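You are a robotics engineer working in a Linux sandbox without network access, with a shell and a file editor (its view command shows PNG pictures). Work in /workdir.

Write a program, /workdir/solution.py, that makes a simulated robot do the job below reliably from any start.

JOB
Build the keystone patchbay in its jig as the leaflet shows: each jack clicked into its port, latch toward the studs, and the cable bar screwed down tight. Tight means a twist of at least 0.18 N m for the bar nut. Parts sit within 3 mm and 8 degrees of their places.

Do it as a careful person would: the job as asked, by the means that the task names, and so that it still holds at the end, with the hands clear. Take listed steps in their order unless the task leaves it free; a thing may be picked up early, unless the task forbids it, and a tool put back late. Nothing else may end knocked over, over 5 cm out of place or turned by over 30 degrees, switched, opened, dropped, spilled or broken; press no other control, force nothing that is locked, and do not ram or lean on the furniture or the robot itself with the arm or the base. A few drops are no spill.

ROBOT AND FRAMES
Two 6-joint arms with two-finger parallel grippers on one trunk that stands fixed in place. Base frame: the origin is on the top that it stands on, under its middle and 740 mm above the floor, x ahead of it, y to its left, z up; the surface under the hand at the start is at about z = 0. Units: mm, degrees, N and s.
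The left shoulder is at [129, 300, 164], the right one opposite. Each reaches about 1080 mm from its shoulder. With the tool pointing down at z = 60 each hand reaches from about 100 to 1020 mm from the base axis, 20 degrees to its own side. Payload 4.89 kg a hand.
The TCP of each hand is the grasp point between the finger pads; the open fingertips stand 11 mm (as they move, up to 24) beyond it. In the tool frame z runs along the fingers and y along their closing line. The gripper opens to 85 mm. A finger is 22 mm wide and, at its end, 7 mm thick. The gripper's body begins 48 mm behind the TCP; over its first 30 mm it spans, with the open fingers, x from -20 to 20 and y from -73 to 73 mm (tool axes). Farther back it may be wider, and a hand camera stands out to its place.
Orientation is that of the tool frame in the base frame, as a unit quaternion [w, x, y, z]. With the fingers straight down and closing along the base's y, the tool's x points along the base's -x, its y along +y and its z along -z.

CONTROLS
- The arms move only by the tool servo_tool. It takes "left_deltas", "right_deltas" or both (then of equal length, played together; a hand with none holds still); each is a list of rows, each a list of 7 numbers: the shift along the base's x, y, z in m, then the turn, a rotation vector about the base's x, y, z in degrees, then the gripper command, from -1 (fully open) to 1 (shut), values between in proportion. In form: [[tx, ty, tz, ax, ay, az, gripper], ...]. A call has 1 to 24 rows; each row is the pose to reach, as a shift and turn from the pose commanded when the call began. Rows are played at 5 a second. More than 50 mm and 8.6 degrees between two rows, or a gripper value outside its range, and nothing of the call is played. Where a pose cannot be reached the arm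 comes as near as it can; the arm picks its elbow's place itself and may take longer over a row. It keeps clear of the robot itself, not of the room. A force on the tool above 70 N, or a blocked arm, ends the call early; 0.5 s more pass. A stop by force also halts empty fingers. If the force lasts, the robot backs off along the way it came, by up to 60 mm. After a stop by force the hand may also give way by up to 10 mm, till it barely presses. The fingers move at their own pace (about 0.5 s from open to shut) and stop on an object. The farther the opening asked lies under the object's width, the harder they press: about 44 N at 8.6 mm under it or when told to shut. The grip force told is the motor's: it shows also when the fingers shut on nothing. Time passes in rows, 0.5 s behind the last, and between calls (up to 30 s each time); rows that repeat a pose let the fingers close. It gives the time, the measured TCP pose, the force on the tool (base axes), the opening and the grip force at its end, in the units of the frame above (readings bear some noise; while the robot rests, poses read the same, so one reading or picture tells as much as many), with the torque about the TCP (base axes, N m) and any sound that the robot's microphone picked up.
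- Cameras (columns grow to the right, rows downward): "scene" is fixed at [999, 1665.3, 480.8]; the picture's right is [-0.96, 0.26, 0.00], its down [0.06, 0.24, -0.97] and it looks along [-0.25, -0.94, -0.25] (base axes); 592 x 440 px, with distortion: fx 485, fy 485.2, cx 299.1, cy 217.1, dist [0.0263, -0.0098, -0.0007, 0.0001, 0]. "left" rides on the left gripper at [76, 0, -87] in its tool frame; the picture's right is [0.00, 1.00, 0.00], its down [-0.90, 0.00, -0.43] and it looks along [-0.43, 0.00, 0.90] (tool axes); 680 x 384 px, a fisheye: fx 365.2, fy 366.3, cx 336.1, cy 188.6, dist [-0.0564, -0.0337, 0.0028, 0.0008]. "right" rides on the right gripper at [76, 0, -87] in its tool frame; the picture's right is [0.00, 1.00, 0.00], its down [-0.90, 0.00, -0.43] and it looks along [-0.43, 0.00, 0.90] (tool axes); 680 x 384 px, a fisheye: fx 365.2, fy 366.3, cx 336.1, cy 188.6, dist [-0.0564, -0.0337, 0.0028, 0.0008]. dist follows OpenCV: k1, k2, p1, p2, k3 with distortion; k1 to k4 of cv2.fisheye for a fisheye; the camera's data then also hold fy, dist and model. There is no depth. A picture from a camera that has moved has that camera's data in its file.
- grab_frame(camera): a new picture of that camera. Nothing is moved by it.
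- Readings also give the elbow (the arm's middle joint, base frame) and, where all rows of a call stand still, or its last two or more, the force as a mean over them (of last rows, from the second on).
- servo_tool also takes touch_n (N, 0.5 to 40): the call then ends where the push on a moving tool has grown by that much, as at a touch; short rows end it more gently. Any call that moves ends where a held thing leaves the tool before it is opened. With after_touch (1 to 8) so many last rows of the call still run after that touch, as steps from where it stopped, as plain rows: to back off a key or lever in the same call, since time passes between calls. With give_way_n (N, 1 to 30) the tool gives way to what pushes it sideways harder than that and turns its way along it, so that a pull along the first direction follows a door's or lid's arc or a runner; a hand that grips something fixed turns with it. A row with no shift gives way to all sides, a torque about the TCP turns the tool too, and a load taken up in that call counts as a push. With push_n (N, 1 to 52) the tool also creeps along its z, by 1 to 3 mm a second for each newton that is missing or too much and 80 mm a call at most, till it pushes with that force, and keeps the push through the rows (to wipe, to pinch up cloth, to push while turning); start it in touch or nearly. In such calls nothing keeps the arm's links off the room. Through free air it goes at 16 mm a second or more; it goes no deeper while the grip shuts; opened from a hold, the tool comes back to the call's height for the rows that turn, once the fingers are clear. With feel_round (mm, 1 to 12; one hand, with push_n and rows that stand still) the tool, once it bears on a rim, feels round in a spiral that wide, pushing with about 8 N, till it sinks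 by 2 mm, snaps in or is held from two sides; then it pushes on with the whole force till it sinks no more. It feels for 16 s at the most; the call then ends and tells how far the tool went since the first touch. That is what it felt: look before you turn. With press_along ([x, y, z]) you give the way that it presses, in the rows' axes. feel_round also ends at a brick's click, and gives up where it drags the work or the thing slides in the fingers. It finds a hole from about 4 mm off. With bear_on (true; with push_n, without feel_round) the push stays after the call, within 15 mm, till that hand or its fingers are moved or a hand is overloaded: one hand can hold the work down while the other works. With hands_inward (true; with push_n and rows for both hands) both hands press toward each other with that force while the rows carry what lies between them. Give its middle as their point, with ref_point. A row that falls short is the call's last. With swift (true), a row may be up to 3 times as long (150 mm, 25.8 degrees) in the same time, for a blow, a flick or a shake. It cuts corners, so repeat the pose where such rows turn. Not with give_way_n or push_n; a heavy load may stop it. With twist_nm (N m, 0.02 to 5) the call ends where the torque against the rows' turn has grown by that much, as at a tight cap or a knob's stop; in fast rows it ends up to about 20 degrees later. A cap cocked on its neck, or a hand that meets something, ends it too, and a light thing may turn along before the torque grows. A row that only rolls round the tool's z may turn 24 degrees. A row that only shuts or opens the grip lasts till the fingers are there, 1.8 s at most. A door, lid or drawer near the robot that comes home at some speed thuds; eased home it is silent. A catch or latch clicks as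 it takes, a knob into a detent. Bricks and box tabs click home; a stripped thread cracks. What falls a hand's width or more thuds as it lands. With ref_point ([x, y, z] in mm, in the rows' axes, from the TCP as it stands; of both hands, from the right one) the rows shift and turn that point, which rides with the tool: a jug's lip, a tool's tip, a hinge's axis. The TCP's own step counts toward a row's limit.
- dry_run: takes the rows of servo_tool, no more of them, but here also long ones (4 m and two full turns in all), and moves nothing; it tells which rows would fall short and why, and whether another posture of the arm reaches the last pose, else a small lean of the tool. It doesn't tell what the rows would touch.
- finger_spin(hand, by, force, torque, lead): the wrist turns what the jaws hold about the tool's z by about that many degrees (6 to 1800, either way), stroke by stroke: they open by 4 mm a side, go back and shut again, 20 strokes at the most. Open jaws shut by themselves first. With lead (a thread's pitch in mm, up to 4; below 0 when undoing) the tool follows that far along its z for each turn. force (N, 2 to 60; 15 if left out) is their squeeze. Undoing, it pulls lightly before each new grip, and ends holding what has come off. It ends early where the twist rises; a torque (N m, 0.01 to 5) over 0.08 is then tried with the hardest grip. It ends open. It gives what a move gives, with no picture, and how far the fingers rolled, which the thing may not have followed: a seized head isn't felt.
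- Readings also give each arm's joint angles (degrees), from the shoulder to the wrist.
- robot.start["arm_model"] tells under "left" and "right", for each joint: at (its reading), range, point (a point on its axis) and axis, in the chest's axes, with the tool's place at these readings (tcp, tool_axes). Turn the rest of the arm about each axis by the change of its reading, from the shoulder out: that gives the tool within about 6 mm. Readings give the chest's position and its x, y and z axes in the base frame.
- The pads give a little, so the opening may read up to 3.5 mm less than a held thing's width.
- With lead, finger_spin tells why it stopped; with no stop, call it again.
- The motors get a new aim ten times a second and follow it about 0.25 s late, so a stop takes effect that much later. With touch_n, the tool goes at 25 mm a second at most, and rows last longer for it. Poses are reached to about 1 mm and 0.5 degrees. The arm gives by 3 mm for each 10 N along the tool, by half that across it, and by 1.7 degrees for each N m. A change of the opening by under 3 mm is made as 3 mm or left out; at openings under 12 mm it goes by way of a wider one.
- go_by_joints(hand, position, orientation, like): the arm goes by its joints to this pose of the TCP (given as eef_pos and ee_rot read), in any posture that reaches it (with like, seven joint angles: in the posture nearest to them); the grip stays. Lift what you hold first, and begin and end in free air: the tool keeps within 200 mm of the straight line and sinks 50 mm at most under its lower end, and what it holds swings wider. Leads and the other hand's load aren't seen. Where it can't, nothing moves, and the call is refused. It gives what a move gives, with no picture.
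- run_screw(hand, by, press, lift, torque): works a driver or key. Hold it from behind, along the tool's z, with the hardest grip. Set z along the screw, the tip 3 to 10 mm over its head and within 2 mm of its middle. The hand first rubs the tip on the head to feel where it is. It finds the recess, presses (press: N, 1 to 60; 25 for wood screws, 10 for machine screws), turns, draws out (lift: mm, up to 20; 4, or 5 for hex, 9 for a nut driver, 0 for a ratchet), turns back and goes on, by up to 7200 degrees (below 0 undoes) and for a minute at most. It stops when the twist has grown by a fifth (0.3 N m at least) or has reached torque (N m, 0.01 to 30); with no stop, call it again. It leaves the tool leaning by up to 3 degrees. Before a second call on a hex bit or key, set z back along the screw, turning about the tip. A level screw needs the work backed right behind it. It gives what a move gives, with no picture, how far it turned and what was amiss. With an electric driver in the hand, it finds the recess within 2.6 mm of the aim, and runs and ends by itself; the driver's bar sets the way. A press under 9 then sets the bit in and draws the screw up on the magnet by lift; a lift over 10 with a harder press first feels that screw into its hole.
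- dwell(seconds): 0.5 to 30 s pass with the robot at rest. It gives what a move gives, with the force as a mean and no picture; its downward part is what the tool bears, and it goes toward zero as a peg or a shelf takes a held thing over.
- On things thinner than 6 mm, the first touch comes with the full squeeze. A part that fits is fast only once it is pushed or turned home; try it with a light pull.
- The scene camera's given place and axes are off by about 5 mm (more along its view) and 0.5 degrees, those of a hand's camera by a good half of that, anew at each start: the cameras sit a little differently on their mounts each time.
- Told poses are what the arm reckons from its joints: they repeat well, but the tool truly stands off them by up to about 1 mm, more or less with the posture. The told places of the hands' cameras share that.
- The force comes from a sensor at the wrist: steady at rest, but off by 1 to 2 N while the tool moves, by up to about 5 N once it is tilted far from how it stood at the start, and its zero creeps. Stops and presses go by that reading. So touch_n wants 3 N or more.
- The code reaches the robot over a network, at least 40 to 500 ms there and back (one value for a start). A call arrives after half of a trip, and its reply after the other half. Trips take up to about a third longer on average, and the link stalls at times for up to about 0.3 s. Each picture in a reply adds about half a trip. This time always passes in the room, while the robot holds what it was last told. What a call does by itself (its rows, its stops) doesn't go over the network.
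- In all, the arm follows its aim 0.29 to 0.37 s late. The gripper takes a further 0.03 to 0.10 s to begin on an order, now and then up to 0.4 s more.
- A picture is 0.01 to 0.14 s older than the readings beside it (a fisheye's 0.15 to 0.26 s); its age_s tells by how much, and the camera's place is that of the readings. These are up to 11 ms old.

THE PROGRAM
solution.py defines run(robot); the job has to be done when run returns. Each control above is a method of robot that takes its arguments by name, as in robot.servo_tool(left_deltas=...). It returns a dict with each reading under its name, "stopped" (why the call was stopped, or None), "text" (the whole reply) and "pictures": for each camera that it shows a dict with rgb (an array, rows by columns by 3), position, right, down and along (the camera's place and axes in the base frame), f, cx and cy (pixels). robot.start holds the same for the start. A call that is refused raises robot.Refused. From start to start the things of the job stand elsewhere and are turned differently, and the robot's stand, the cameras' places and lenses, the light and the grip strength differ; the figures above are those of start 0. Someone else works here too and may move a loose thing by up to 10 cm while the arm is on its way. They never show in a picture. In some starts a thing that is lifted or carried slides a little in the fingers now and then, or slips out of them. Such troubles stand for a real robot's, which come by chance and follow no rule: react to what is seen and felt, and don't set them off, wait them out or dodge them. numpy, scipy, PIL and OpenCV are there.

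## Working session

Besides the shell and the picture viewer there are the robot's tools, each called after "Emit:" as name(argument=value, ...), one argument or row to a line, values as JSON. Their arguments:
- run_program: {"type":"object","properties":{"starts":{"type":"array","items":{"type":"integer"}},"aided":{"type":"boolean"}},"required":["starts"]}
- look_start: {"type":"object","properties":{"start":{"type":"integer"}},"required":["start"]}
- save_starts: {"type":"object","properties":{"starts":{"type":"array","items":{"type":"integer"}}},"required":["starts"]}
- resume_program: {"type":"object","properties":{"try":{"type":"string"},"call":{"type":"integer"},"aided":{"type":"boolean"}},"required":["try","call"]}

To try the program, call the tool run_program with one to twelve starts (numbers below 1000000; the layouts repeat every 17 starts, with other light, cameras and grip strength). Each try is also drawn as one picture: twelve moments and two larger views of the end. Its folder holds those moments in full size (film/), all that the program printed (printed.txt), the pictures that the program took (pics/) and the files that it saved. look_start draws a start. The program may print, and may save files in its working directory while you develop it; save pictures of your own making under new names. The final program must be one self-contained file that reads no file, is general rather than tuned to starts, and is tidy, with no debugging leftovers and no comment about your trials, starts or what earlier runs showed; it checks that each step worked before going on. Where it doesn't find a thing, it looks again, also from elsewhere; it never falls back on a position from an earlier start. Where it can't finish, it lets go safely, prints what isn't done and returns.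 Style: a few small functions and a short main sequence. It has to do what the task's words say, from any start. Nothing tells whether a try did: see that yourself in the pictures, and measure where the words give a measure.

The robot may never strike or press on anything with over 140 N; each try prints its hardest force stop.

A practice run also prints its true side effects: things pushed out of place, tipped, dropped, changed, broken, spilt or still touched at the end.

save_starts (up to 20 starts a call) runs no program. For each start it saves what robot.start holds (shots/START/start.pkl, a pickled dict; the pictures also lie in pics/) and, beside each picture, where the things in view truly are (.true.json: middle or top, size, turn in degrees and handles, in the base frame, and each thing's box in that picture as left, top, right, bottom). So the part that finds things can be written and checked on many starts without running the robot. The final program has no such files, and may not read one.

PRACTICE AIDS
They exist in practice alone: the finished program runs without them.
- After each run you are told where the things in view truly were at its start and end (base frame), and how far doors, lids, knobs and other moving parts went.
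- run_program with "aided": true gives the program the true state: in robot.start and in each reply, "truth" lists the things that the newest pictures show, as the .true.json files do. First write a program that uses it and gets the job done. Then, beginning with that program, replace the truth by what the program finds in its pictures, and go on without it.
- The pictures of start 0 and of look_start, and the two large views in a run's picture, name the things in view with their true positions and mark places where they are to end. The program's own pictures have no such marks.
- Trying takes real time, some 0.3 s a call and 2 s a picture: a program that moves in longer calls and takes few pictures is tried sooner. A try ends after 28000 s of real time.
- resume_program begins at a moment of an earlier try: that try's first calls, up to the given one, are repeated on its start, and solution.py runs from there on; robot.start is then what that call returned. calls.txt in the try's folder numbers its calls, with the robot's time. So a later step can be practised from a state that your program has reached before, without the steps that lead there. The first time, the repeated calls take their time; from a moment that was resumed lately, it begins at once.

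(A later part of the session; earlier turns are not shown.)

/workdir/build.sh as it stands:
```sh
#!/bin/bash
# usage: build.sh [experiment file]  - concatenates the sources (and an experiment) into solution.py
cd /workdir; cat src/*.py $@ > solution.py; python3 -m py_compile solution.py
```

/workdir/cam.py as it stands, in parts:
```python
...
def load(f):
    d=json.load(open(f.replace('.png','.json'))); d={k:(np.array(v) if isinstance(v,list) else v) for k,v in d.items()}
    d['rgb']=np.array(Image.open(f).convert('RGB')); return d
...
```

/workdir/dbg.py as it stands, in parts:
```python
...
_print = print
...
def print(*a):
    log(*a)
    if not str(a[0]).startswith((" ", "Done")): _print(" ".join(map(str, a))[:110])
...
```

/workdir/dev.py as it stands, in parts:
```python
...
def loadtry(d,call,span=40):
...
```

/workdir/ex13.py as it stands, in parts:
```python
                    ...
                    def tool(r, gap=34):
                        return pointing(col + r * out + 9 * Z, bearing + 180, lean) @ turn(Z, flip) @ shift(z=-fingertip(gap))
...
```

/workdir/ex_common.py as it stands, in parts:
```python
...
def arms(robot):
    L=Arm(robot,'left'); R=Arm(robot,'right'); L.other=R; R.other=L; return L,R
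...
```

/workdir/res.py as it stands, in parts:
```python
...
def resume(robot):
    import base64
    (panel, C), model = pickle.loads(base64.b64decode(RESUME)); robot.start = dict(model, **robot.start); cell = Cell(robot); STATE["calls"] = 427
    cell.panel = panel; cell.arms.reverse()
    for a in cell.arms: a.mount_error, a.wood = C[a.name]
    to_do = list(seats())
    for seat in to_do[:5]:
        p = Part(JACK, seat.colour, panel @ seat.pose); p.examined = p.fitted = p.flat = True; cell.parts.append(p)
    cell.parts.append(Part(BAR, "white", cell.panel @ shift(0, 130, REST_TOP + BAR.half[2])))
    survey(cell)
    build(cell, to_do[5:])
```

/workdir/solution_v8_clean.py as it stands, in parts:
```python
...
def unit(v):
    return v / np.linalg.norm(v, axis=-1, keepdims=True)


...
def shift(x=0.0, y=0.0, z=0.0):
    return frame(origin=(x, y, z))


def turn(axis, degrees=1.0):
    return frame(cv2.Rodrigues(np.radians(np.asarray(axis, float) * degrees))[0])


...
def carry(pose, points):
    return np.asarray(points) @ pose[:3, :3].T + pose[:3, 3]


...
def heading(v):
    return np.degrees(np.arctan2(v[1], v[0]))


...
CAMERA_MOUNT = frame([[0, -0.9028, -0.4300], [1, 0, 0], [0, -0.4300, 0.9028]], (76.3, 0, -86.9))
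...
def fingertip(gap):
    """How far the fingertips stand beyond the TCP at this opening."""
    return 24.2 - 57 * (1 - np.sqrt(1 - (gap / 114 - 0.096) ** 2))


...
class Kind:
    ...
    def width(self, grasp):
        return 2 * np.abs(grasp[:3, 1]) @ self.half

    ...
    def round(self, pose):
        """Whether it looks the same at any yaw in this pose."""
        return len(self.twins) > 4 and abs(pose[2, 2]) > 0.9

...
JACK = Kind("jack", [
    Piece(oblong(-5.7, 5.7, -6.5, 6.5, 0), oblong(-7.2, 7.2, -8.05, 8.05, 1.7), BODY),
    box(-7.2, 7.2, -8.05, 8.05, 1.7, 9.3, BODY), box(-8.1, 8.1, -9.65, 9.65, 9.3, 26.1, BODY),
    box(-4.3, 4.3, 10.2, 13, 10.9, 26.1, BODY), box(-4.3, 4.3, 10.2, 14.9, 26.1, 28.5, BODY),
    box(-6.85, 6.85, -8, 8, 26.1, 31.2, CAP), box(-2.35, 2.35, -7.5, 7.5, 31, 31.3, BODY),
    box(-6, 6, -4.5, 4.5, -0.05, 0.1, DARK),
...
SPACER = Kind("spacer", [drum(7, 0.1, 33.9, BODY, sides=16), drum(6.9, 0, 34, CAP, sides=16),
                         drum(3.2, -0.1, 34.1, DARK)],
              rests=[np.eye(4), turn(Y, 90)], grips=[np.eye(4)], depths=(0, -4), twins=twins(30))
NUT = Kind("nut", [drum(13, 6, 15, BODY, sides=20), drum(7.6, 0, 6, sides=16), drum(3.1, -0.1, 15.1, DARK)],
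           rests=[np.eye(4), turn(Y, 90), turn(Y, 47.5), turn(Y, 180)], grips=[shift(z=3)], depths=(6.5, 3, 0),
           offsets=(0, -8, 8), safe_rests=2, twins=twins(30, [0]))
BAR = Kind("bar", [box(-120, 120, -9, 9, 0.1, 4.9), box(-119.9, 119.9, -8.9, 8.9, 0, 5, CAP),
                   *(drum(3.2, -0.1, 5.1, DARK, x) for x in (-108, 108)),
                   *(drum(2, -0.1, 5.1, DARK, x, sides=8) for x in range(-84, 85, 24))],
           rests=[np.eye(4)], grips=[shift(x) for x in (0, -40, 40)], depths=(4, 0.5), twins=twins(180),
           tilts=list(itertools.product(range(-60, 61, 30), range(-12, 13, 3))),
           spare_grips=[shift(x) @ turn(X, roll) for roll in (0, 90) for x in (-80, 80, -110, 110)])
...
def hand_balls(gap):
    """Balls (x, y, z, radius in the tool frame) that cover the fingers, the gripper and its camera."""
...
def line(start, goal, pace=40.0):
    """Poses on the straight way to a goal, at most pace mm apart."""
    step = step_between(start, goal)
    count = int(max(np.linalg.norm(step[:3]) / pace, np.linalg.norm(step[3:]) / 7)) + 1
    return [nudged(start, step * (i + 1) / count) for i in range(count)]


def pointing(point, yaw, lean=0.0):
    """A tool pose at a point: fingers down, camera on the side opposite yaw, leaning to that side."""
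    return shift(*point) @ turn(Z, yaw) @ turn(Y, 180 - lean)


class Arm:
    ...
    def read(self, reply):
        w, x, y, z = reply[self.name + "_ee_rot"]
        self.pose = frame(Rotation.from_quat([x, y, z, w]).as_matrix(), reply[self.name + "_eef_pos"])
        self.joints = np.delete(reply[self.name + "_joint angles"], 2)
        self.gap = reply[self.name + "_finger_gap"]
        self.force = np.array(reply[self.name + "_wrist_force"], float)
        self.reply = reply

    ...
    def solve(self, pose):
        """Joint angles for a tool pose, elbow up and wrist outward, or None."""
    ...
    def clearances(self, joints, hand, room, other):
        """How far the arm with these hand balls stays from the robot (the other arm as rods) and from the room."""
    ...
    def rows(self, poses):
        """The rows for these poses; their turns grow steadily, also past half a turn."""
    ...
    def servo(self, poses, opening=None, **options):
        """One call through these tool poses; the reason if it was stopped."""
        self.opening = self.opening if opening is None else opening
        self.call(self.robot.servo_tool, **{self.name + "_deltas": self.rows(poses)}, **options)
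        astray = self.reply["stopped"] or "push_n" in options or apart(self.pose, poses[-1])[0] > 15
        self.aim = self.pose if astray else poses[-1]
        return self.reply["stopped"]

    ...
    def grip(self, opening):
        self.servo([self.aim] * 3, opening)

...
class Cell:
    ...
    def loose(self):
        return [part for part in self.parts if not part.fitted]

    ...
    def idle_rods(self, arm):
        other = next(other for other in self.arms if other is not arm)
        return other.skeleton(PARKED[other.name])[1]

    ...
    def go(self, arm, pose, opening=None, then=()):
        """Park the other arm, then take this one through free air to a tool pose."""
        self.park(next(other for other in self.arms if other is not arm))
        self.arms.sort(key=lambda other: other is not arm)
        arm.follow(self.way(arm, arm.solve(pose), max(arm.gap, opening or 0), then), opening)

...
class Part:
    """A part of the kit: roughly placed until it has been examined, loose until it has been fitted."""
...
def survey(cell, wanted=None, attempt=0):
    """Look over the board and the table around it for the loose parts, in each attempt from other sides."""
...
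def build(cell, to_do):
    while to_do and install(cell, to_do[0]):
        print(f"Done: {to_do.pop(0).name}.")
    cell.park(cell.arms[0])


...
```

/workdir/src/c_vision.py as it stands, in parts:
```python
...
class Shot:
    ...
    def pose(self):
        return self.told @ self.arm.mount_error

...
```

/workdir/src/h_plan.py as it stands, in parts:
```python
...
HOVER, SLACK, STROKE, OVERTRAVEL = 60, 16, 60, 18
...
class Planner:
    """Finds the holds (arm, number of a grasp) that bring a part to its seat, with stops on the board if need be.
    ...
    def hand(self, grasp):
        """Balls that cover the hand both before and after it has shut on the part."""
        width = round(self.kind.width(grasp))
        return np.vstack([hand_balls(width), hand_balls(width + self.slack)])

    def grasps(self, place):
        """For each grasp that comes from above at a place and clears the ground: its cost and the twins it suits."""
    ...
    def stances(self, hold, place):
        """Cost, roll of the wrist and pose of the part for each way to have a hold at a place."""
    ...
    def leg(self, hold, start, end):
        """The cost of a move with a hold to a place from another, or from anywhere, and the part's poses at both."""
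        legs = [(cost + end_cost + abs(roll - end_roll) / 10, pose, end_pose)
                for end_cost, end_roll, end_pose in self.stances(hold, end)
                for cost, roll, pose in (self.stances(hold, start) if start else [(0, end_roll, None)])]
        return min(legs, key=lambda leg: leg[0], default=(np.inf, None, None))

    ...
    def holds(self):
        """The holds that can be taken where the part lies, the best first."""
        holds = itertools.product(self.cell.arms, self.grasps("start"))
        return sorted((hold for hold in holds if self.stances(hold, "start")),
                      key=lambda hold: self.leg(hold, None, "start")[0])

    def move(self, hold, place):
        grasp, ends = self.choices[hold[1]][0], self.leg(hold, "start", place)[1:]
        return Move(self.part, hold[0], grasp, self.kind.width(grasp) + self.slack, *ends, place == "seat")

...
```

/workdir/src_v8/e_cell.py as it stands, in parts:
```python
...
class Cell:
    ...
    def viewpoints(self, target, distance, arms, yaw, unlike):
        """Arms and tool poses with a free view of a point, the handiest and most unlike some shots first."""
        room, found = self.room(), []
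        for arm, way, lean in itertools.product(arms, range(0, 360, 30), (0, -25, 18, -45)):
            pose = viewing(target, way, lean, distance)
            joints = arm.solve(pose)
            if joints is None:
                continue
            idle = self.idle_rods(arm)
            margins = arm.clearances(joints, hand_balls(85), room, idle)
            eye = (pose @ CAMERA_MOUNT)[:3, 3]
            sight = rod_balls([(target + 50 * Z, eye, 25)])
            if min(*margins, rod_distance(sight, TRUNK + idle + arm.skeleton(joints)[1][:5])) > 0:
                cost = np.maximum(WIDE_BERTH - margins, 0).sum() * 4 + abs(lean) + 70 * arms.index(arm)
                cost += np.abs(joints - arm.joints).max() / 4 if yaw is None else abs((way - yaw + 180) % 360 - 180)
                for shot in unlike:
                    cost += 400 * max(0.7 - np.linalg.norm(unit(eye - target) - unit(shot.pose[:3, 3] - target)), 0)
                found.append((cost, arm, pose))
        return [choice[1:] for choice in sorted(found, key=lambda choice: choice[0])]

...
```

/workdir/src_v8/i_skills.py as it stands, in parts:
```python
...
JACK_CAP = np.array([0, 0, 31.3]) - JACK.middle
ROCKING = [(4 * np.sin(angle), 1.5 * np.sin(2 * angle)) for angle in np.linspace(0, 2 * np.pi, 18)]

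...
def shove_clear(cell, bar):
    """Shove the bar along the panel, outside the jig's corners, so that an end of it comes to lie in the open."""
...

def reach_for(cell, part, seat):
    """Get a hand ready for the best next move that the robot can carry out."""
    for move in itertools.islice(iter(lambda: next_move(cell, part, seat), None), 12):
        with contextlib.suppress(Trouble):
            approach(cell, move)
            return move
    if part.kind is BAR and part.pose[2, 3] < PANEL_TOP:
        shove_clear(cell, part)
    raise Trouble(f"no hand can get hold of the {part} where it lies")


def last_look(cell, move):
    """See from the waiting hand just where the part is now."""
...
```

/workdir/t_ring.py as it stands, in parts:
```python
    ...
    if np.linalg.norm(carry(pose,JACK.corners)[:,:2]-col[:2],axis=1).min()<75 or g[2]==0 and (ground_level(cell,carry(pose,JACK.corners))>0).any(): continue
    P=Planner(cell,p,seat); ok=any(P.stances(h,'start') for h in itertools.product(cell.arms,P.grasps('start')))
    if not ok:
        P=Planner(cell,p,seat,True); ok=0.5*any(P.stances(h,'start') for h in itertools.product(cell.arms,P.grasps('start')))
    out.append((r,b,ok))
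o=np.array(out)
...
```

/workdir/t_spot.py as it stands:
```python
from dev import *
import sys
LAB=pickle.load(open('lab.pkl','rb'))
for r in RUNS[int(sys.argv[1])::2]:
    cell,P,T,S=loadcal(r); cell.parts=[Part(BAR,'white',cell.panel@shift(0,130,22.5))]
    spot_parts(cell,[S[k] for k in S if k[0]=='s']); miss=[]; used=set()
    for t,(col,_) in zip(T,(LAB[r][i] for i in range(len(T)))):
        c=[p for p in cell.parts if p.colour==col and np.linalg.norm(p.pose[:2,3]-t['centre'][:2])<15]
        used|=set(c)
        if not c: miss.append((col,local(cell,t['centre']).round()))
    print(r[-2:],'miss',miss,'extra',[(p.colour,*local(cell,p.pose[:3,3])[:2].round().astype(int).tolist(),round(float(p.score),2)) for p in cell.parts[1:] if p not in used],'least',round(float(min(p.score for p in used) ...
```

Emit:
resume_program(
  try="052_start113",
  call=427,
  aided=true,
)

```text
start 113: the program ran to its end; ended at 1486 s after 300 calls; force stops 0; side effects: none; picture: runs/054_start113/film.png
truly, at the start (base frame, mm): spacer tube middle [605.0, 479.0, 25.0], turned -25.0 degrees; spacer tube middle [453.0, 538.0, 25.0], turned -31.0 degrees; cable bar middle [390.0, 284.0, 23.0], turned -135.0 degrees; panel jack middle [547.0, 617.0, 16.0], turned 59.0 degrees; panel jack middle [424.0, 191.0, 17.0], turned 12.0 degrees; panel jack middle [410.0, 590.0, 17.0], turned 154.0 degrees; panel jack middle [49.0, 86.0, 9.0], turned 159.0 degrees; panel jack middle [307.0, 299.0, 17.0], turned 4.0 degrees; panel jack middle [393.0, 504.0, 17.0], turned -96.0 degrees; panel jack middle [224.0, 388.0, 17.0], turned -64.0 degrees; panel jack middle [125.0, 200.0, 17.0], turned 91.0 degrees; bar nut middle [257.0, 412.0, 16.0], turned -48.0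 degrees; bar nut middle [216.0, 177.0, 16.0], turned -59.0 degrees; patchbay leaflet middle [537.0, 106.0, 133.0], turned -133.0 degrees; patchbay kit board middle [348.0, 327.0, 10.0], turned -135.0 degrees
truly, at the end (base frame, mm): spacer tube middle [605.0, 479.0, 25.0], turned -24.0 degrees; spacer tube middle [453.0, 538.0, 25.0], turned -31.0 degrees; cable bar middle [390.0, 284.0, 23.0], turned -135.0 degrees; panel jack middle [339.0, 420.0, 25.0], turned -135.0 degrees; panel jack middle [356.0, 437.0, 24.0], turned -135.0 degrees; panel jack middle [254.0, 335.0, 24.0], turned -134.0 degrees; panel jack middle [305.0, 386.0, 25.0], turned -134.0 degrees; panel jack middle [307.0, 299.0, 17.0], turned 4.0 degrees; panel jack middle [393.0, 504.0, 17.0], turned -96.0 degrees; panel jack middle [322.0, 403.0, 24.0], turned -135.0 degrees; panel jack middle [58.0, 329.0, 9.0], turned -6.0 degrees; bar nut middle [257.0, 412.0, 16.0], turned -47.0 degrees; bar nut middle [216.0, 177.0, 16.0], turned -59.0 degrees
Trouble with the green jack in port 8: no green jack was found.
Trouble with the green jack in port 8: no green jack was found.
Trouble with the green jack in port 8: no green jack was found.
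sim 1485.4 real 800 calls 727
```

```bash
cd /workdir; export OMP_NUM_THREADS=1; (python3 t_spot.py 0 > ts0n.txt 2>&1 & python3 t_spot.py 1 > ts1n.txt 2>&1; wait); echo OLD; sort ts0.txt ts1.txt | cut -c1-200; echo NEW; sort ts0n.txt ts1n.txt | cut -c1-200
```

```text
OLD
17 miss [] extra [] least 0.76
18 miss [] extra [('blue', 389, 13, 0.95)] least 0.75
19 miss [] extra [] least 0.92
20 miss [] extra [('yellow', 391, -33, 0.96)] least 0.83
21 miss [] extra [] least 0.84
22 miss [] extra [] least 0.93
23 miss [] extra [] least 0.8
24 miss [] extra [] least 0.79
25 miss [] extra [] least 0.85
27 miss [] extra [('yellow', 300, -95, 0.96)] least 0.67
28 miss [] extra [] least 0.85
29 miss [] extra [] least 0.78
30 miss [] extra [] least 0.76
31 miss [] extra [] least 0.8
NEW
17 miss [] extra [] least 0.76
18 miss [] extra [('blue', 389, 13, 0.96)] least 0.75
19 miss [] extra [] least 0.92
20 miss [] extra [('yellow', 391, -33, 0.96)] least 0.83
21 miss [] extra [] least 0.84
22 miss [] extra [] least 0.93
23 miss [] extra [] least 0.8
24 miss [] extra [] least 0.79
25 miss [] extra [] least 0.85
27 miss [] extra [('yellow', 300, -95, 0.96)] least 0.67
28 miss [] extra [] least 0.85
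29 miss [] extra [] least 0.78
30 miss [] extra [] least 0.76
31 miss [] extra [] least 0.8
```

```bash
cd /workdir; cut -c1-330 runs/054_start113/log.txt | head -40; grep -c "nearest = np.clip" runs/054_start113/solution.py
```

```text
 459    928  spotted [('white', 0, 130, 0.0), ('white', 51, 60, 0.98), ('yellow', 4, -54, 0.97), ('yellow', 199, 81, 0.97), ('red', -154, -23, 0.96), ('green', 207, -141, 0.91), ('steel', -223, -1, 0.73), ('steel', -287, 148, 0.71), ('white', 560, 376, 0.65)]
 459    928  LOCATE the green jack in port 8
 487    985  spotted [('white', 0, 130, 0.0), ('white', 560, 376, 0.65), ('white', 51, 60, 0.97), ('yellow', 201, 80, 0.97), ('red', -154, -21, 0.97), ('yellow', 5, -53, 0.96), ('steel', -224, -1, 0.96), ('green', 206, -140, 0.95), ('steel', -287, 148, 0.94)]
 528   1064  spotted [('white', 0, 130, 0.0), ('yellow', 4, -53, 0.98), ('yellow', 201, 80, 0.97), ('red', -154, -21, 0.97), ('white', 51, 60, 0.96), ('steel', -287, 149, 0.94), ('steel', -224, -1, 0.93), ('green', 208, -140, 0.92), ('blue', 604, 459, 0.53), ('white', -456, -62, 0.48), ('white', 266, 466, 0.42), ('white', 586, 4
 528   1064  Trouble with the green jack in port 8: no green jack was found.
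 528   1064  LOCATE the green jack in port 8
 556   1124  spotted [('white', 0, 130, 0.0), ('blue', 604, 459, 0.53), ('white', 266, 466, 0.42), ('white', 586, 466, 0.42), ('blue', 628, 284, 0.41), ('yellow', 200, 80, 0.98), ('white', 51, 60, 0.97), ('yellow', 4, -54, 0.97), ('red', -154, -22, 0.97), ('green', 207, -141, 0.93), ('steel', -224, -1, 0.92), ('steel', -287, 149
 584   1180  spotted [('white', 0, 130, 0.0), ('blue', 604, 459, 0.53), ('white', 266, 466, 0.42), ('white', 586, 466, 0.42), ('blue', 628, 284, 0.41), ('yellow', 201, 80, 0.97), ('white', 51, 59, 0.97), ('red', -154, -22, 0.97), ('steel', -224, -1, 0.97), ('yellow', 4, -54, 0.96), ('steel', -287, 148, 0.95), ('green', 206, -141
 625   1258  spotted [('white', 0, 130, 0.0), ('white', 266, 466, 0.42), ('yellow', 4, -53, 0.98), ('yellow', 201, 80, 0.97), ('red', -154, -21, 0.97), ('white', 51, 60, 0.96), ('steel', -287, 149, 0.94), ('steel', -224, -1, 0.93), ('green', 208, -141, 0.92), ('blue', 604, 458, 0.6), ('blue', 628, 284, 0.44), ('white', 587, 466,
 625   1258  Trouble with the green jack in port 8: no green jack was found.
 625   1258  LOCATE the green jack in port 8
 653   1318  spotted [('white', 0, 130, 0.0), ('white', 266, 466, 0.42), ('blue', 604, 458, 0.6), ('blue', 628, 284, 0.44), ('white', 587, 466, 0.42), ('steel', 406, 465, 0.42), ('yellow', 201, 80, 0.98), ('white', 51, 60, 0.97), ('yellow', 4, -54, 0.97), ('red', -154, -22, 0.97), ('green', 207, -141, 0.93), ('steel', -224, -1, 
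 681   1374  spotted [('white', 0, 130, 0.0), ('white', 266, 466, 0.42), ('blue', 604, 458, 0.6), ('blue', 628, 284, 0.44), ('white', 587, 466, 0.42), ('steel', 406, 465, 0.42), ('white', 310, -244, 0.65), ('white', 266, -326, 0.53), ('yellow', 201, 80, 0.97), ('white', 51, 60, 0.97), ('red', -154, -21, 0.97), ('steel', -223, -1
 723   1456  spotted [('white', 0, 130, 0.0), ('white', 266, 466, 0.42), ('blue', 604, 458, 0.6), ('blue', 628, 284, 0.44), ('white', -475, -303, 0.52), ('yellow', 4, -53, 0.98), ('yellow', 201, 79, 0.97), ('red', -154, -21, 0.97), ('white', 51, 60, 0.96), ('steel', -287, 149, 0.95), ('steel', -224, -1, 0.93), ('green', 208, -14
 723   1456  Trouble with the green jack in port 8: no green jack was found.
1
```

```bash
cd /workdir; export OMP_NUM_THREADS=1; cat > t_vp.py <<'E'
from dev import *
cell,S=loadtry('runs/054_start113',459,0); col=np.array([60,420,0.])
for r in (84,91,100):
    print(r,[ [len(cell.viewpoints(col+carry(turn(Z,b),r*X)+15*Z,d,list(cell.arms),None,())) for d in (175,380)] for b in (-150,-90,-45,0,45)])
T=np.array([55,325,15.]); V=cell.viewpoints(T,175,list(cell.arms),None,())
for a,p in V[:6]: print(a.name,((p@CAMERA_MOUNT)[:3,3]-T).round())
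E
python3 t_vp.py; sed -i 's/sight = rod_balls(\[(target + 50 \* Z, eye, 25)\])/sight = rod_balls([(target + 50 * unit(eye - target), eye, 25)])/' src/e_cell.py; grep -n "sight = " src/e_cell.py; python3 t_vp.py; ./build.sh dbg.py res.py
```

```text
84 [[0, 0], [0, 0], [0, 0], [0, 0], [0, 0]]
91 [[0, 0], [0, 0], [0, 0], [0, 0], [0, 0]]
100 [[0, 0], [0, 0], [0, 0], [0, 0], [0, 0]]
143:            sight = rod_balls([(target + 50 * unit(eye - target), eye, 25)])
84 [[0, 10], [0, 13], [0, 12], [0, 9], [0, 6]]
91 [[3, 14], [4, 21], [4, 24], [5, 14], [2, 13]]
100 [[3, 18], [4, 29], [8, 27], [5, 21], [4, 16]]
left [ -0. -59. 165.]
left [-29. -51. 165.]
left [ 29. -51. 165.]
right [ 29. -51. 165.]
```

```bash
cd /workdir; export OMP_NUM_THREADS=1; sed -i 's/target + 50 \* unit(eye - target), eye, 25/target + 70 * unit(eye - target), eye, 25/' src/e_cell.py; python3 t_vp.py; ./build.sh dbg.py res.py
```

```text
84 [[3, 14], [4, 20], [4, 21], [5, 14], [2, 11]]
91 [[3, 16], [4, 26], [4, 25], [5, 19], [2, 13]]
100 [[3, 20], [4, 31], [8, 27], [5, 23], [4, 16]]
left [ -0. -59. 165.]
left [-29. -51. 165.]
left [ 29. -51. 165.]
right [ 29. -51. 165.]
```

Emit:
resume_program(
  try="052_start113",
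  call=427,
  aided=true,
)

```text
start 113: the program ran to its end; ended at 2058 s after 605 calls; force stops 0; side effects: none; picture: runs/055_start113/film.png
truly, at the start (base frame, mm): spacer tube middle [605.0, 479.0, 25.0], turned -25.0 degrees; spacer tube middle [453.0, 538.0, 25.0], turned -31.0 degrees; cable bar middle [390.0, 284.0, 23.0], turned -135.0 degrees; panel jack middle [547.0, 617.0, 16.0], turned 59.0 degrees; panel jack middle [424.0, 191.0, 17.0], turned 12.0 degrees; panel jack middle [410.0, 590.0, 17.0], turned 154.0 degrees; panel jack middle [49.0, 86.0, 9.0], turned 159.0 degrees; panel jack middle [307.0, 299.0, 17.0], turned 4.0 degrees; panel jack middle [393.0, 504.0, 17.0], turned -96.0 degrees; panel jack middle [224.0, 388.0, 17.0], turned -64.0 degrees; panel jack middle [125.0, 200.0, 17.0], turned 91.0 degrees; bar nut middle [257.0, 412.0, 16.0], turned -48.0 degrees; bar nut middle [216.0, 177.0, 16.0], turned -59.0 degrees; patchbay leaflet middle [537.0, 106.0, 133.0], turned -133.0 degrees; patchbay kit board middle [348.0, 327.0, 10.0], turned -135.0 degrees
truly, at the end (base frame, mm): spacer tube middle [605.0, 479.0, 25.0], turned -24.0 degrees; spacer tube middle [453.0, 538.0, 25.0], turned -31.0 degrees; cable bar middle [390.0, 284.0, 23.0], turned -135.0 degrees; panel jack middle [339.0, 420.0, 25.0], turned -135.0 degrees; panel jack middle [356.0, 437.0, 24.0], turned -135.0 degrees; panel jack middle [254.0, 335.0, 24.0], turned -134.0 degrees; panel jack middle [305.0, 386.0, 25.0], turned -134.0 degrees; panel jack middle [286.0, 262.0, 17.0], turned 121.0 degrees; panel jack middle [393.0, 504.0, 17.0], turned -96.0 degrees; panel jack middle [322.0, 403.0, 24.0], turned -135.0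 degrees; panel jack middle [58.0, 329.0, 9.0], turned -6.0 degrees; bar nut middle [257.0, 412.0, 16.0], turned -47.0 degrees; bar nut middle [216.0, 177.0, 16.0], turned -59.0 degrees
Trouble with the green jack in port 8: no hand can get hold of the green jack where it lies.
Trouble with the green jack in port 8: no hand can get hold of the green jack where it lies.
Trouble with the green jack in port 8: no hand can get hold of the green jack where it lies.
Trouble with the green jack in port 8: no hand can get hold of the green jack where it lies.
Trouble with the green jack in port 8: no hand can get hold of the green jack where it lies.
Trouble with the green jack in port 8: no hand can get hold of the green jack where it lies.
Trouble with the green jack in port 8: no hand can get hold of the green jack where it lies.
Trouble with the green jack in port 8: no hand can get hold of the green jack where it lies.
Trouble with the green jack in port 8: no hand can get hold of the green jack where it lies.
Trouble with the green jack in port 8: no hand can get hold of the green jack where it lies.
Trouble with the green jack in port 8: no hand can get hold of the green jack where it lies.
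Trouble with the green jack in port 8: no hand can get hold of the green jack where it lies.
Trouble with the green jack in port 8: no hand can get hold of the green jack where it lies.
Trouble with the green jack in port 8: no hand can get hold of the green jack where it lies.
Trouble with the green jack in port 8: no hand can get hold of the green jack where it lies.
sim 2058.3 real 1581 calls 1032
```

```bash
cd /workdir; cut -c1-200 runs/055_start113/log.txt | head -70
```

```text
 459    929  spotted [('white', 0, 130, 0.0), ('white', 51, 60, 0.98), ('yellow', 4, -54, 0.97), ('red', -154, -22, 0.96), ('yellow', 199, 81, 0.95), ('green', 207, -141, 0.91), ('steel', -224, -1, 0.
 459    929  LOCATE the green jack in port 8
 466    951  examine green True [ 201.2 -140.     8.1] flat | panel jack true-est [ 0.3 -0.1  0.9] tilt 90 est 90
 472    967  examine white True [49.4 60.4 16.1] flat | panel jack true-est [-0.3  0.4  0.9] tilt 90 est 90
 472    967  MOVE white right [49.4 60.4 16.1] -> [90.  72.  16.1] lean 0 0 width 24.6 CRAMPED
 480    994  seen_at [ 1.4 -0.2 -0.   0.   0.   0.9] | panel jack true-est [-1.6  0.5  0.9] tilt 90 est 90
 482    999    servo_ {'touch_n': 6} z 37.0 F [-0.2, -0.4, 0.2] Tz 0.02 gap 32.4 
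 488   1008    servo_ {'touch_n': 4} z 36.8 F [0.2, -0.4, 0.4] Tz 0.04 gap 24.8 touch
 490   1012  LOCATE the green jack in port 8
 496   1018  examine green True [ 201.3 -139.5    8.1] flat | panel jack true-est [0.  0.3 0.9] tilt 90 est 90
 496   1018  MOVE green left [ 201.3 -139.5    8.1] -> [180.  -66.   16.1] lean 45 45 width 31.4 CRAMPED
 504   1031  MOVE green left [ 201.3 -139.5    8.1] -> [180.  -66.   16.1] lean 45 45 width 31.4 CRAMPED
 509   1031  MOVE green right [ 201.3 -139.5    8.1] -> [180.  -66.   16.1] lean 30 30 width 31.4 CRAMPED
 514   1031  MOVE green left [ 201.3 -139.5    8.1] -> [ 90.  -66.   16.1] lean 30 30 width 31.4 CRAMPED
 519   1031  MOVE green left [ 201.3 -139.5    8.1] -> [180.  -66.   16.1] lean 60 60 width 31.4 CRAMPED
 524   1031  MOVE green right [ 201.3 -139.5    8.1] -> [180.  -66.   16.1] lean 30 30 width 31.4 CRAMPED
 529   1031  MOVE green left [ 201.3 -139.5    8.1] -> [180.  -66.   16.1] lean 45 45 width 31.4 CRAMPED
 534   1031  MOVE green left [ 201.3 -139.5    8.1] -> [180.  -66.   16.1] lean 45 45 width 31.4 CRAMPED
 539   1031  MOVE green left [ 201.3 -139.5    8.1] -> [ 90.  -66.   16.1] lean 30 30 width 31.4 CRAMPED
 544   1031  MOVE green left [ 201.3 -139.5    8.1] -> [180.  -66.   16.1] lean 60 60 width 31.4 CRAMPED
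 549   1031  MOVE none
 549   1031  Trouble with the green jack in port 8: no hand can get hold of the green jack where it lies.
 549   1031  LOCATE the green jack in port 8
 579   1119  spotted [('white', 0, 130, 0.0), ('yellow', 201, 80, 0.98), ('white', 92, 70, 0.97), ('yellow', 4, -54, 0.97), ('red', -154, -22, 0.97), ('green', 207, -141, 0.93), ('steel', -224, -1, 0.
 585   1138  examine green True [ 201.2 -139.9    8.1] flat | panel jack true-est [ 0.3 -0.1  0.9] tilt 90 est 90
 585   1138  MOVE none
 585   1138  Trouble with the green jack in port 8: no hand can get hold of the green jack where it lies.
 585   1138  LOCATE the green jack in port 8
 613   1188  spotted [('white', 0, 130, 0.0), ('white', 263, -327, 0.74), ('white', 615, 97, 0.53), ('yellow', 201, 80, 0.98), ('white', 92, 70, 0.97), ('yellow', 5, -54, 0.97), ('red', -154, -22, 0.9
 619   1208  examine green True [ 201.2 -140.     8.1] flat | panel jack true-est [ 0.3 -0.1  0.9] tilt 90 est 90
 619   1208  MOVE none
 619   1208  Trouble with the green jack in port 8: no hand can get hold of the green jack where it lies.
 619   1208  LOCATE the green jack in port 8
 647   1259  spotted [('white', 0, 130, 0.0), ('white', 263, -327, 0.74), ('white', 615, 97, 0.53), ('yellow', 201, 80, 0.98), ('white', 92, 70, 0.97), ('yellow', 4, -54, 0.97), ('red', -154, -22, 0.9
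 653   1278  examine green True [ 201.3 -140.     8.1] flat | panel jack true-est [ 0.4 -0.1  0.9] tilt 90 est 90
 653   1278  MOVE none
 653   1278  Trouble with the green jack in port 8: no hand can get hold of the green jack where it lies.
 653   1278  LOCATE the green jack in port 8
 682   1330  spotted [('white', 0, 130, 0.0), ('white', 263, -327, 0.74), ('white', 615, 97, 0.53), ('yellow', 200, 80, 0.98), ('white', 92, 70, 0.97), ('yellow', 4, -54, 0.97), ('red', -154, -22, 0.9
 688   1349  examine green True [ 201.3 -140.     8.1] flat | panel jack true-est [ 0.4 -0.1  0.9] tilt 90 est 90
 688   1349  MOVE none
 688   1349  Trouble with the green jack in port 8: no hand can get hold of the green jack where it lies.
 688   1349  LOCATE the green jack in port 8
 716   1399  spotted [('white', 0, 130, 0.0), ('white', 263, -327, 0.74), ('white', 615, 97, 0.53), ('yellow', 201, 80, 0.98), ('white', 92, 70, 0.97), ('yellow', 4, -54, 0.97), ('red', -154, -22, 0.9
 722   1416  examine green True [ 201.2 -139.9    8.1] flat | panel jack true-est [ 0.3 -0.   0.9] tilt 90 est 90
 722   1416  MOVE none
 722   1416  Trouble with the green jack in port 8: no hand can get hold of the green jack where it lies.
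 722   1416  LOCATE the green jack in port 8
 750   1465  spotted [('white', 0, 130, 0.0), ('white', 263, -327, 0.74), ('yellow', 201, 80, 0.98), ('white', 92, 70, 0.97), ('yellow', 5, -54, 0.97), ('red', -154, -22, 0.97), ('green', 207, -141, 0
 756   1482  examine green True [ 201.3 -139.9    8.1] flat | panel jack true-est [0.3 0.  0.9] tilt 90 est 90
 756   1482  MOVE none
 756   1482  Trouble with the green jack in port 8: no hand can get hold of the green jack where it lies.
 756   1482  LOCATE the green jack in port 8
 784   1531  spotted [('white', 0, 130, 0.0), ('white', 263, -327, 0.74), ('yellow', 201, 80, 0.98), ('white', 92, 70, 0.97), ('yellow', 5, -54, 0.97), ('red', -154, -22, 0.97), ('green', 207, -141, 0
 790   1550  examine green True [ 201.3 -140.     8.1] flat | panel jack true-est [ 0.4 -0.1  0.9] tilt 90 est 90
 790   1550  MOVE none
 790   1550  Trouble with the green jack in port 8: no hand can get hold of the green jack where it lies.
 790   1550  LOCATE the green jack in port 8
 818   1601  spotted [('white', 0, 130, 0.0), ('white', 263, -327, 0.74), ('yellow', 201, 80, 0.98), ('white', 92, 70, 0.97), ('yellow', 4, -54, 0.97), ('red', -154, -22, 0.97), ('green', 207, -141, 0
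 824   1620  examine green True [ 201.3 -140.1    8.1] flat | panel jack true-est [ 0.4 -0.1  0.9] tilt 90 est 90
 824   1620  MOVE none
 824   1620  Trouble with the green jack in port 8: no hand can get hold of the green jack where it lies.
 824   1620  LOCATE the green jack in port 8
 852   1670  spotted [('white', 0, 130, 0.0), ('white', 263, -327, 0.74), ('yellow', 201, 80, 0.98), ('white', 92, 70, 0.97), ('yellow', 5, -54, 0.97), ('red', -154, -22, 0.97), ('green', 207, -141, 0
 858   1690  examine green True [ 201.1 -140.1    8.1] flat | panel jack true-est [ 0.3 -0.3  0.9] tilt 90 est 90
 858   1690  MOVE none
 858   1690  Trouble with the green jack in port 8: no hand can get hold of the green jack where it lies.
 858   1690  LOCATE the green jack in port 8
 886   1740  spotted [('white', 0, 130, 0.0), ('white', 263, -327, 0.74), ('yellow', 200, 80, 0.98), ('white', 92, 70, 0.97), ('yellow', 4, -54, 0.97), ('red', -154, -22, 0.97), ('green', 207, -141, 0
 892   1760  examine green True [ 201.3 -140.1    8.1] flat | panel jack true-est [ 0.5 -0.1  0.9] tilt 90 est 90
```

```bash
cd /workdir; export OMP_NUM_THREADS=1; python3 - <<'E'
import pickle,base64
marks=pickle.load(open('runs/055_start113/data.pkl','rb'))[1]
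m=[m for m in marks if m['call']<=490][-1]; m=dict(m,parts=[p for p in marks[2]['parts']])
print([(p[1],p[2][:3,3].round(),p[4]) for p in m['parts']])
g=[p for p in marks[1]['parts'] if p[1]=='green' and not p[6]]
s=open('res.py').read(); head=s[:s.index('    survey(cell)')]
open('res_probe.py','w').write(head+'''    for n, c, pose, score, ex, flat, fit in pickle.loads(base64.b64decode(%r)):
        if not fit and n != "bar" and c != "white":
            p = Part({k.name: k for k in (JACK, NUT, SPACER, BAR)}[n], c, pose, score); p.examined, p.flat = ex, flat; cell.parts.append(p)
    part = [p for p in cell.loose() if p.colour == "green"][0]; P = Planner(cell, part, to_do[5], True); col = np.array([60, 420])
    for arm in cell.arms[::-1]:
        H = [h for h in P.holds() if h[0] is arm]; there = False
        for h in H:
            g = P.choices[h[1]][0]; tool = P.stances(h, "start")[0][2] @ g; w = JACK.width(g) + 8
            if not there:
                try: cell.go(arm, shift(0, -40, 70) @ tool, w); there = True
                except Trouble as t: _print("go", t); continue
            out = []
            for T in (shift(z=60) @ tool, tool):
                t = robot.dry_run(**{arm.name + "_deltas": arm.rows([shift(0, -40, 70) @ tool, T])})["text"]
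                out.append(t[t.find("fall short") + 11:][:75].replace("the arm would meet", "") if "fall short" in t else "ok")
            mine = [round(arm.clearances(arm.solve(T), P.hand(g), P.room, P.idle[arm])[0]) for T in (shift(z=60) @ tool, tool)]
            tip = carry(tool, (0, 0, fingertip(w)))
            _print(arm.name[0], round(P.leg(h, None, "start")[0]), "lean", round(np.degrees(np.arccos(-tool[2, 2]))), "cam", "up" if tool[2, 0] > 0 else "dn", "r", round(np.linalg.norm(tip[:2] - col)), "z", round(tip[2]), mine, out)
''' % base64.b64encode(pickle.dumps(m['parts'])))
E
./build.sh dbg.py res_probe.py
```

```text
[('blue', array([355., 438.,  24.]), True), ('blue', array([338., 421.,  24.]), True), ('orange', array([322., 404.,  24.]), True), ('orange', array([255., 335.,  24.]), True), ('green', array([305., 386.,  24.]), True), ('white', array([392., 286.,  23.]), False), ('yellow', array([256., 410.,  16.]), False), ('red', array([389., 502.,  24.]), False), ('yellow', array([218., 177.,  16.]), False), ('green', array([ 58., 329.,   8.]), True), ('steel', array([453., 537.,  25.]), False), ('steel', array([605., 479.,  25.]), False), ('white', array([ 178., -288.,   16.]), False), ('white', array([287., 262.,  16.]), False)]
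```

Emit:
resume_program(
  try="052_start113",
  call=427,
  aided=true,
)

```text
start 113: the program ran to its end; ended at 918 s after 35 calls; force stops 0; side effects: none; picture: runs/056_start113/film.png
truly, at the start (base frame, mm): spacer tube middle [605.0, 479.0, 25.0], turned -25.0 degrees; spacer tube middle [453.0, 538.0, 25.0], turned -31.0 degrees; cable bar middle [390.0, 284.0, 23.0], turned -135.0 degrees; panel jack middle [547.0, 617.0, 16.0], turned 59.0 degrees; panel jack middle [424.0, 191.0, 17.0], turned 12.0 degrees; panel jack middle [410.0, 590.0, 17.0], turned 154.0 degrees; panel jack middle [49.0, 86.0, 9.0], turned 159.0 degrees; panel jack middle [307.0, 299.0, 17.0], turned 4.0 degrees; panel jack middle [393.0, 504.0, 17.0], turned -96.0 degrees; panel jack middle [224.0, 388.0, 17.0], turned -64.0 degrees; panel jack middle [125.0, 200.0, 17.0], turned 91.0 degrees; bar nut middle [257.0, 412.0, 16.0], turned -48.0 degrees; bar nut middle [216.0, 177.0, 16.0], turned -59.0 degrees; patchbay leaflet middle [537.0, 106.0, 133.0], turned -133.0 degrees; patchbay kit board middle [348.0, 327.0, 10.0], turned -135.0 degrees
truly, at the end (base frame, mm): spacer tube middle [605.0, 479.0, 25.0], turned -24.0 degrees; spacer tube middle [453.0, 538.0, 25.0], turned -31.0 degrees; cable bar middle [390.0, 284.0, 23.0], turned -135.0 degrees; panel jack middle [339.0, 420.0, 25.0], turned -135.0 degrees; panel jack middle [356.0, 437.0, 24.0], turned -135.0 degrees; panel jack middle [254.0, 335.0, 24.0], turned -134.0 degrees; panel jack middle [305.0, 386.0, 25.0], turned -134.0 degrees; panel jack middle [307.0, 299.0, 17.0], turned 4.0 degrees; panel jack middle [393.0, 504.0, 17.0], turned -96.0 degrees; panel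 jack middle [322.0, 403.0, 24.0], turned -135.0 degrees; panel jack middle [58.0, 329.0, 9.0], turned -6.0 degrees; bar nut middle [257.0, 412.0, 16.0], turned -47.0 degrees; bar nut middle [216.0, 177.0, 16.0], turned -59.0 degrees; keystone panel middle [299.0, 376.0, 35.0], turned -135.0 degrees; patchbay kit board middle [348.0, 327.0, 10.0], turned -135.0 degrees
l 86 lean 45 cam up r 97 z 11 [-18, -18] [" row 2 (row 2:  the robot's body; short by 13.0 mm and 0.", " row 2 (row 2:  the robot's body; short by 34.0 mm and 0."]
l 86 lean 45 cam dn r 97 z 11 [-18, -18] [' row 1, 2 (row 1: joint 6 at its end (1 is at the shoulder); short by 2.0 m', ' row 1, 2 (row 1: joint 6 at its end (1 is at the shoulder); short by 2.0 m']
l 86 lean 30 cam dn r 102 z 8 [-15, -15] [' row 1, 2 (row 1: joint 6 at its end (1 is at the shoulder); short by 1.0 m', ' row 1, 2 (row 1: joint 6 at its end (1 is at the shoulder); short by 1.0 m']
l 90 lean 30 cam dn r 96 z 11 [-21, -21] [' row 1, 2 (row 1: joint 6 at its end (1 is at the shoulder); short by 2.0 m', ' row 1, 2 (row 1: joint 6 at its end (1 is at the shoulder); short by 2.0 m']
l 93 lean 30 cam dn r 99 z 8 [-17, -17] [' row 1, 2 (row 1: joint 6 at its end (1 is at the shoulder); short by 1.0 m', ' row 1, 2 (row 1: joint 6 at its end (1 is at the shoulder); short by 1.0 m']
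l 93 lean 45 cam up r 94 z 11 [-21, -21] [" row 2 (row 2:  the robot's body; short by 15.0 mm and 0.", " row 2 (row 2:  the robot's body; short by 39.0 mm and 0."]
l 93 lean 45 cam dn r 94 z 11 [-21, -21] [' row 1, 2 (row 1: joint 6 at its end (1 is at the shoulder); short by 2.0 m', ' row 1, 2 (row 1: joint 6 at its end (1 is at the shoulder); short by 2.0 m']
l 96 lean 60 cam up r 94 z 16 [-19, -19] [" row 1, 2 (row 1:  the robot's body; short by 0.0 mm and ", " row 1, 2 (row 1:  the robot's body; short by 0.0 mm and "]
r 97 lean 30 cam dn r 102 z 8 [-15, -15] [" row 2 (row 2:  the robot's body; short by 14.0 mm and 0.", " row 2 (row 2:  the robot's body; short by 28.0 mm and 0."]
r 101 lean 30 cam dn r 96 z 11 [-21, -21] [" row 2 (row 2:  the robot's body; short by 15.0 mm and 0.", " row 2 (row 2:  the robot's body; short by 40.0 mm and 0."]
r 104 lean 30 cam dn r 99 z 8 [-17, -17] [" row 2 (row 2:  the robot's body; short by 17.0 mm and 0.", " row 2 (row 2:  the robot's body; short by 33.0 mm and 0."]
sim 916.7 real 50 calls 462
```

```bash
cd /workdir; export OMP_NUM_THREADS=1; python3 - <<'E'
s=open('res_probe.py').read(); head=s[:s.index('    for arm in cell.arms[::-1]:')]
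open('res_probe2.py','w').write(head+'''    col = np.array([60, 420, 0.]); out = unit((part.pose[:3, 3] - col) * (1, 1, 0)); arm = cell.arms[1]
    for flip in (180, 0):
        for lean in (45, 55, 62):
            for gap in (44, 34):
                def tool(r, z=13): return pointing(col + r * out + z * Z, heading(-out), lean) @ turn(Z, flip) @ shift(z=-fingertip(gap))
                try: cell.go(arm, tool(150, 75), gap)
                except Trouble as t: _print(flip, lean, gap, "go", t); continue
                res = []
                for z in (13, 73):
                    rs = list(range(130, 76, -3)); t = robot.dry_run(**{arm.name + "_deltas": arm.rows([tool(150, z)] + [tool(r, z) for r in rs])})["text"]
                    if "fall short" in t:
                        k = int(t[t.find("fall short: row ") + 16:].replace(",", " ").split()[0]); res.append((rs[k - 3] if k > 2 else None, t[t.find("(row") + 8:][:50].replace("the arm would meet", "")))
                    else: res.append("all")
                q = arm.solve(tool(94)); _print(arm.name[0], flip, lean, gap, res, q is not None and arm.clearances(q, hand_balls(gap), P.room, P.idle[arm]).round())
''')
E
./build.sh dbg.py res_probe2.py
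```

```text
(no output)
```

Emit:
resume_program(
  try="052_start113",
  call=427,
  aided=true,
)

```text
start 113: the program ran to its end; ended at 920 s after 53 calls; force stops 0; side effects: none; picture: runs/057_start113/film.png
truly, at the start (base frame, mm): spacer tube middle [605.0, 479.0, 25.0], turned -25.0 degrees; spacer tube middle [453.0, 538.0, 25.0], turned -31.0 degrees; cable bar middle [390.0, 284.0, 23.0], turned -135.0 degrees; panel jack middle [547.0, 617.0, 16.0], turned 59.0 degrees; panel jack middle [424.0, 191.0, 17.0], turned 12.0 degrees; panel jack middle [410.0, 590.0, 17.0], turned 154.0 degrees; panel jack middle [49.0, 86.0, 9.0], turned 159.0 degrees; panel jack middle [307.0, 299.0, 17.0], turned 4.0 degrees; panel jack middle [393.0, 504.0, 17.0], turned -96.0 degrees; panel jack middle [224.0, 388.0, 17.0], turned -64.0 degrees; panel jack middle [125.0, 200.0, 17.0], turned 91.0 degrees; bar nut middle [257.0, 412.0, 16.0], turned -48.0 degrees; bar nut middle [216.0, 177.0, 16.0], turned -59.0 degrees; patchbay leaflet middle [537.0, 106.0, 133.0], turned -133.0 degrees; patchbay kit board middle [348.0, 327.0, 10.0], turned -135.0 degrees
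truly, at the end (base frame, mm): spacer tube middle [605.0, 479.0, 25.0], turned -24.0 degrees; spacer tube middle [453.0, 538.0, 25.0], turned -31.0 degrees; cable bar middle [390.0, 284.0, 23.0], turned -135.0 degrees; panel jack middle [339.0, 420.0, 25.0], turned -135.0 degrees; panel jack middle [356.0, 437.0, 24.0], turned -135.0 degrees; panel jack middle [254.0, 335.0, 24.0], turned -134.0 degrees; panel jack middle [305.0, 386.0, 25.0], turned -134.0 degrees; panel jack middle [307.0, 299.0, 17.0], turned 4.0 degrees; panel jack middle [393.0, 504.0, 17.0], turned -96.0 degrees; panel jack middle [322.0, 403.0, 24.0], turned -135.0 degrees; panel jack middle [58.0, 329.0, 9.0], turned -6.0 degrees; bar nut middle [257.0, 412.0, 16.0], turned -47.0 degrees; bar nut middle [216.0, 177.0, 16.0], turned -59.0 degrees; keystone panel middle [299.0, 376.0, 35.0], turned -135.0 degrees; patchbay kit board middle [348.0, 327.0, 10.0], turned -135.0 degrees
l 180 45 44 [(94, "  the robot's body; short by 5.0"), (103, "  the robot's body; short by 4.0")] [-15.  11.]
l 180 45 34 [(94, "  the robot's body; short by 5.0"), (103, "  the robot's body; short by 5.0")] [-16.  11.]
l 180 55 44 [(91, "  the robot's body; short by 3.0"), (103, "  the robot's body; short by 3.0")] [-13.   9.]
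l 180 55 34 [(91, "  the robot's body; short by 3.0"), (103, "  the robot's body; short by 3.0")] [-14.  10.]
l 180 62 44 [(85, "  the robot's body; short by 5.0"), (100, "  the robot's body; short by 5.0")] [-12.   7.]
l 180 62 34 [(85, "  the robot's body; short by 5.0"), (100, "  the robot's body; short by 6.0")] [-13.   6.]
l 0 45 44 [(94, "  the robot's body; short by 5.0"), (103, "  the robot's body; short by 4.0")] [-15.   5.]
l 0 45 34 [(94, "  the robot's body; short by 5.0"), (103, "  the robot's body; short by 5.0")] [-16.   6.]
l 0 55 44 [(91, "  the robot's body; short by 4.0"), (103, "  the robot's body; short by 3.0")] [-13. -16.]
l 0 55 34 [(91, "  the robot's body; short by 4.0"), (103, "  the robot's body; short by 3.0")] [-14. -15.]
l 0 62 44 [(85, "  the robot's body; short by 6.0"), (100, "  the robot's body; short by 6.0")] [-12. -24.]
l 0 62 34 [(88, "  the robot's body; short by 3.0"), (100, "  the robot's body; short by 6.0")] [-13. -25.]
sim 919.2 real 52 calls 480
```

```bash
cd /workdir; export OMP_NUM_THREADS=1; cp src_v8/h_plan.py src/h_plan.py; python3 - <<'E'
p='src/i_skills.py'; s=open(p).read()
s=s.replace('''def reach_for(cell, part, seat):''','''def pinches(cell, arm, part):
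    """Low, slanted tool poses at a part beside an arm's own column, each with a pose farther out to come from."""
    room, idle, out = cell.room(part, floor=0), cell.idle_rods(arm), (part.pose[:3, 3] - arm.shoulder) * (1, 1, 0)
    for (lean, nearest), rise, swing, flip in itertools.product(SLANTS, (5, 11), (0, 20, -20, 40, -40), (180, 0)):
        tip = part.pose[:3, 3] + max(nearest - np.linalg.norm(out), -6) * unit(out) + rise * Z
        tool = pointing(tip, heading(-out) + swing, lean) @ turn(Z, flip) @ shift(z=-fingertip(PINCH))
        outside = shift(*carry(turn(Z, swing), 50 * unit(out)) + 15 * Z) @ tool
        if all(joints is not None and (arm.clearances(joints, hand_balls(PINCH), room, idle) > (-22, 1.5)).all()
               for joints in map(arm.solve, [tool, *line(tool, outside, 12)])):
            yield tool, outside


def draw_out(cell, arm, part):
    """Pinch a part that lies too near an arm's column to be taken from above, and draw it out into the open."""
    for tool, outside in itertools.islice(pinches(cell, arm, part), 12):
        with contextlib.suppress(Trouble):
            cell.go(arm, shift(z=HOVER) @ outside, PINCH, [outside, tool])
            arm.move(outside)
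            arm.servo(line(outside, tool, 4), touch_n=5)
            arm.grip(0)
            arm.servo(line(arm.aim, outside, 6))
            arm.servo(line(arm.aim, shift(z=-17) @ arm.aim, 1.3), touch_n=4)
            arm.grip(PINCH)
            part.pose = shift(*(outside - tool)[:2, 3]) @ part.pose
            return arm.rise(HOVER)


def reach_for(cell, part, seat):''')
s=s.replace('''        shove_clear(cell, part)
    raise''','''        shove_clear(cell, part)
    for arm in list(cell.arms):
        if part.kind is not BAR and np.linalg.norm((part.pose[:3, 3] - arm.shoulder)[:2]) < 130:
            draw_out(cell, arm, part)
    raise''')
s=s.replace('''ROCKING = [''','''# The opening for a part turned any way, and leans of the tool with how near each gets to the axis of a column.
PINCH, SLANTS = 46, ((62, 87), (48, 95))
ROCKING = [''')
open(p,'w').write(s)
E
awk 'length>120{print FILENAME": "FNR}' src/*.py
python3 - <<'E'
s=open('t_ring.py').read()
s=s.replace("<200","<25").replace("""    P=Planner(cell,p,seat); ok=any(P.stances(h,'start') for h in itertools.product(cell.arms,P.grasps('start')))
    if not ok:
        P=Planner(cell,p,seat,True); ok=0.5*any(P.stances(h,'start') for h in itertools.product(cell.arms,P.grasps('start')))
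""","""    ok=0.5*(next(pinches(cell,[a for a in cell.arms if a.name=='left'][0],p),None) is not None)
""")
open('t_ring2.py','w').write(s)
s=open('res_probe.py').read(); head=s[:s.index('    part = [p for p in cell.loose()')]
open('res_go.py','w').write(head+'    build(cell, to_do[5:6])\n')
E
(python3 t_ring2.py 0 > tb0.txt 2>&1 & python3 t_ring2.py 1 > tb1.txt 2>&1; wait); paste tb0.txt tb1.txt; ./build.sh dbg.py res_go.py
```

```text
84 135 plain 0.0 cramped 0.96 none 0.04	84 105 plain 0.0 cramped 0.96 none 0.04
90 383 plain 0.0 cramped 1.0 none 0.0	90 337 plain 0.0 cramped 1.0 none 0.0
96 387 plain 0.0 cramped 1.0 none 0.0	96 396 plain 0.0 cramped 1.0 none 0.0
102 461 plain 0.0 cramped 1.0 none 0.0	102 418 plain 0.0 cramped 1.0 none 0.0
108 494 plain 0.0 cramped 1.0 none 0.0	108 469 plain 0.0 cramped 1.0 none 0.0
114 512 plain 0.0 cramped 1.0 none 0.0	114 446 plain 0.0 cramped 1.0 none 0.0
120 541 plain 0.0 cramped 1.0 none 0.0	120 463 plain 0.0 cramped 1.0 none 0.0
126 351 plain 0.0 cramped 1.0 none 0.0	126 303 plain 0.0 cramped 1.0 none 0.0
bearing -160 650 none 0.0	bearing -160 587 none 0.0
bearing -120 599 none 0.0	bearing -120 529 none 0.0
bearing -80 449 none 0.0	bearing -80 374 none 0.01
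bearing -40 418 none 0.01	bearing -40 363 none 0.0
bearing 0 674 none 0.0	bearing 0 596 none 0.0
bearing 40 474 none 0.0	bearing 40 488 none 0.0
```

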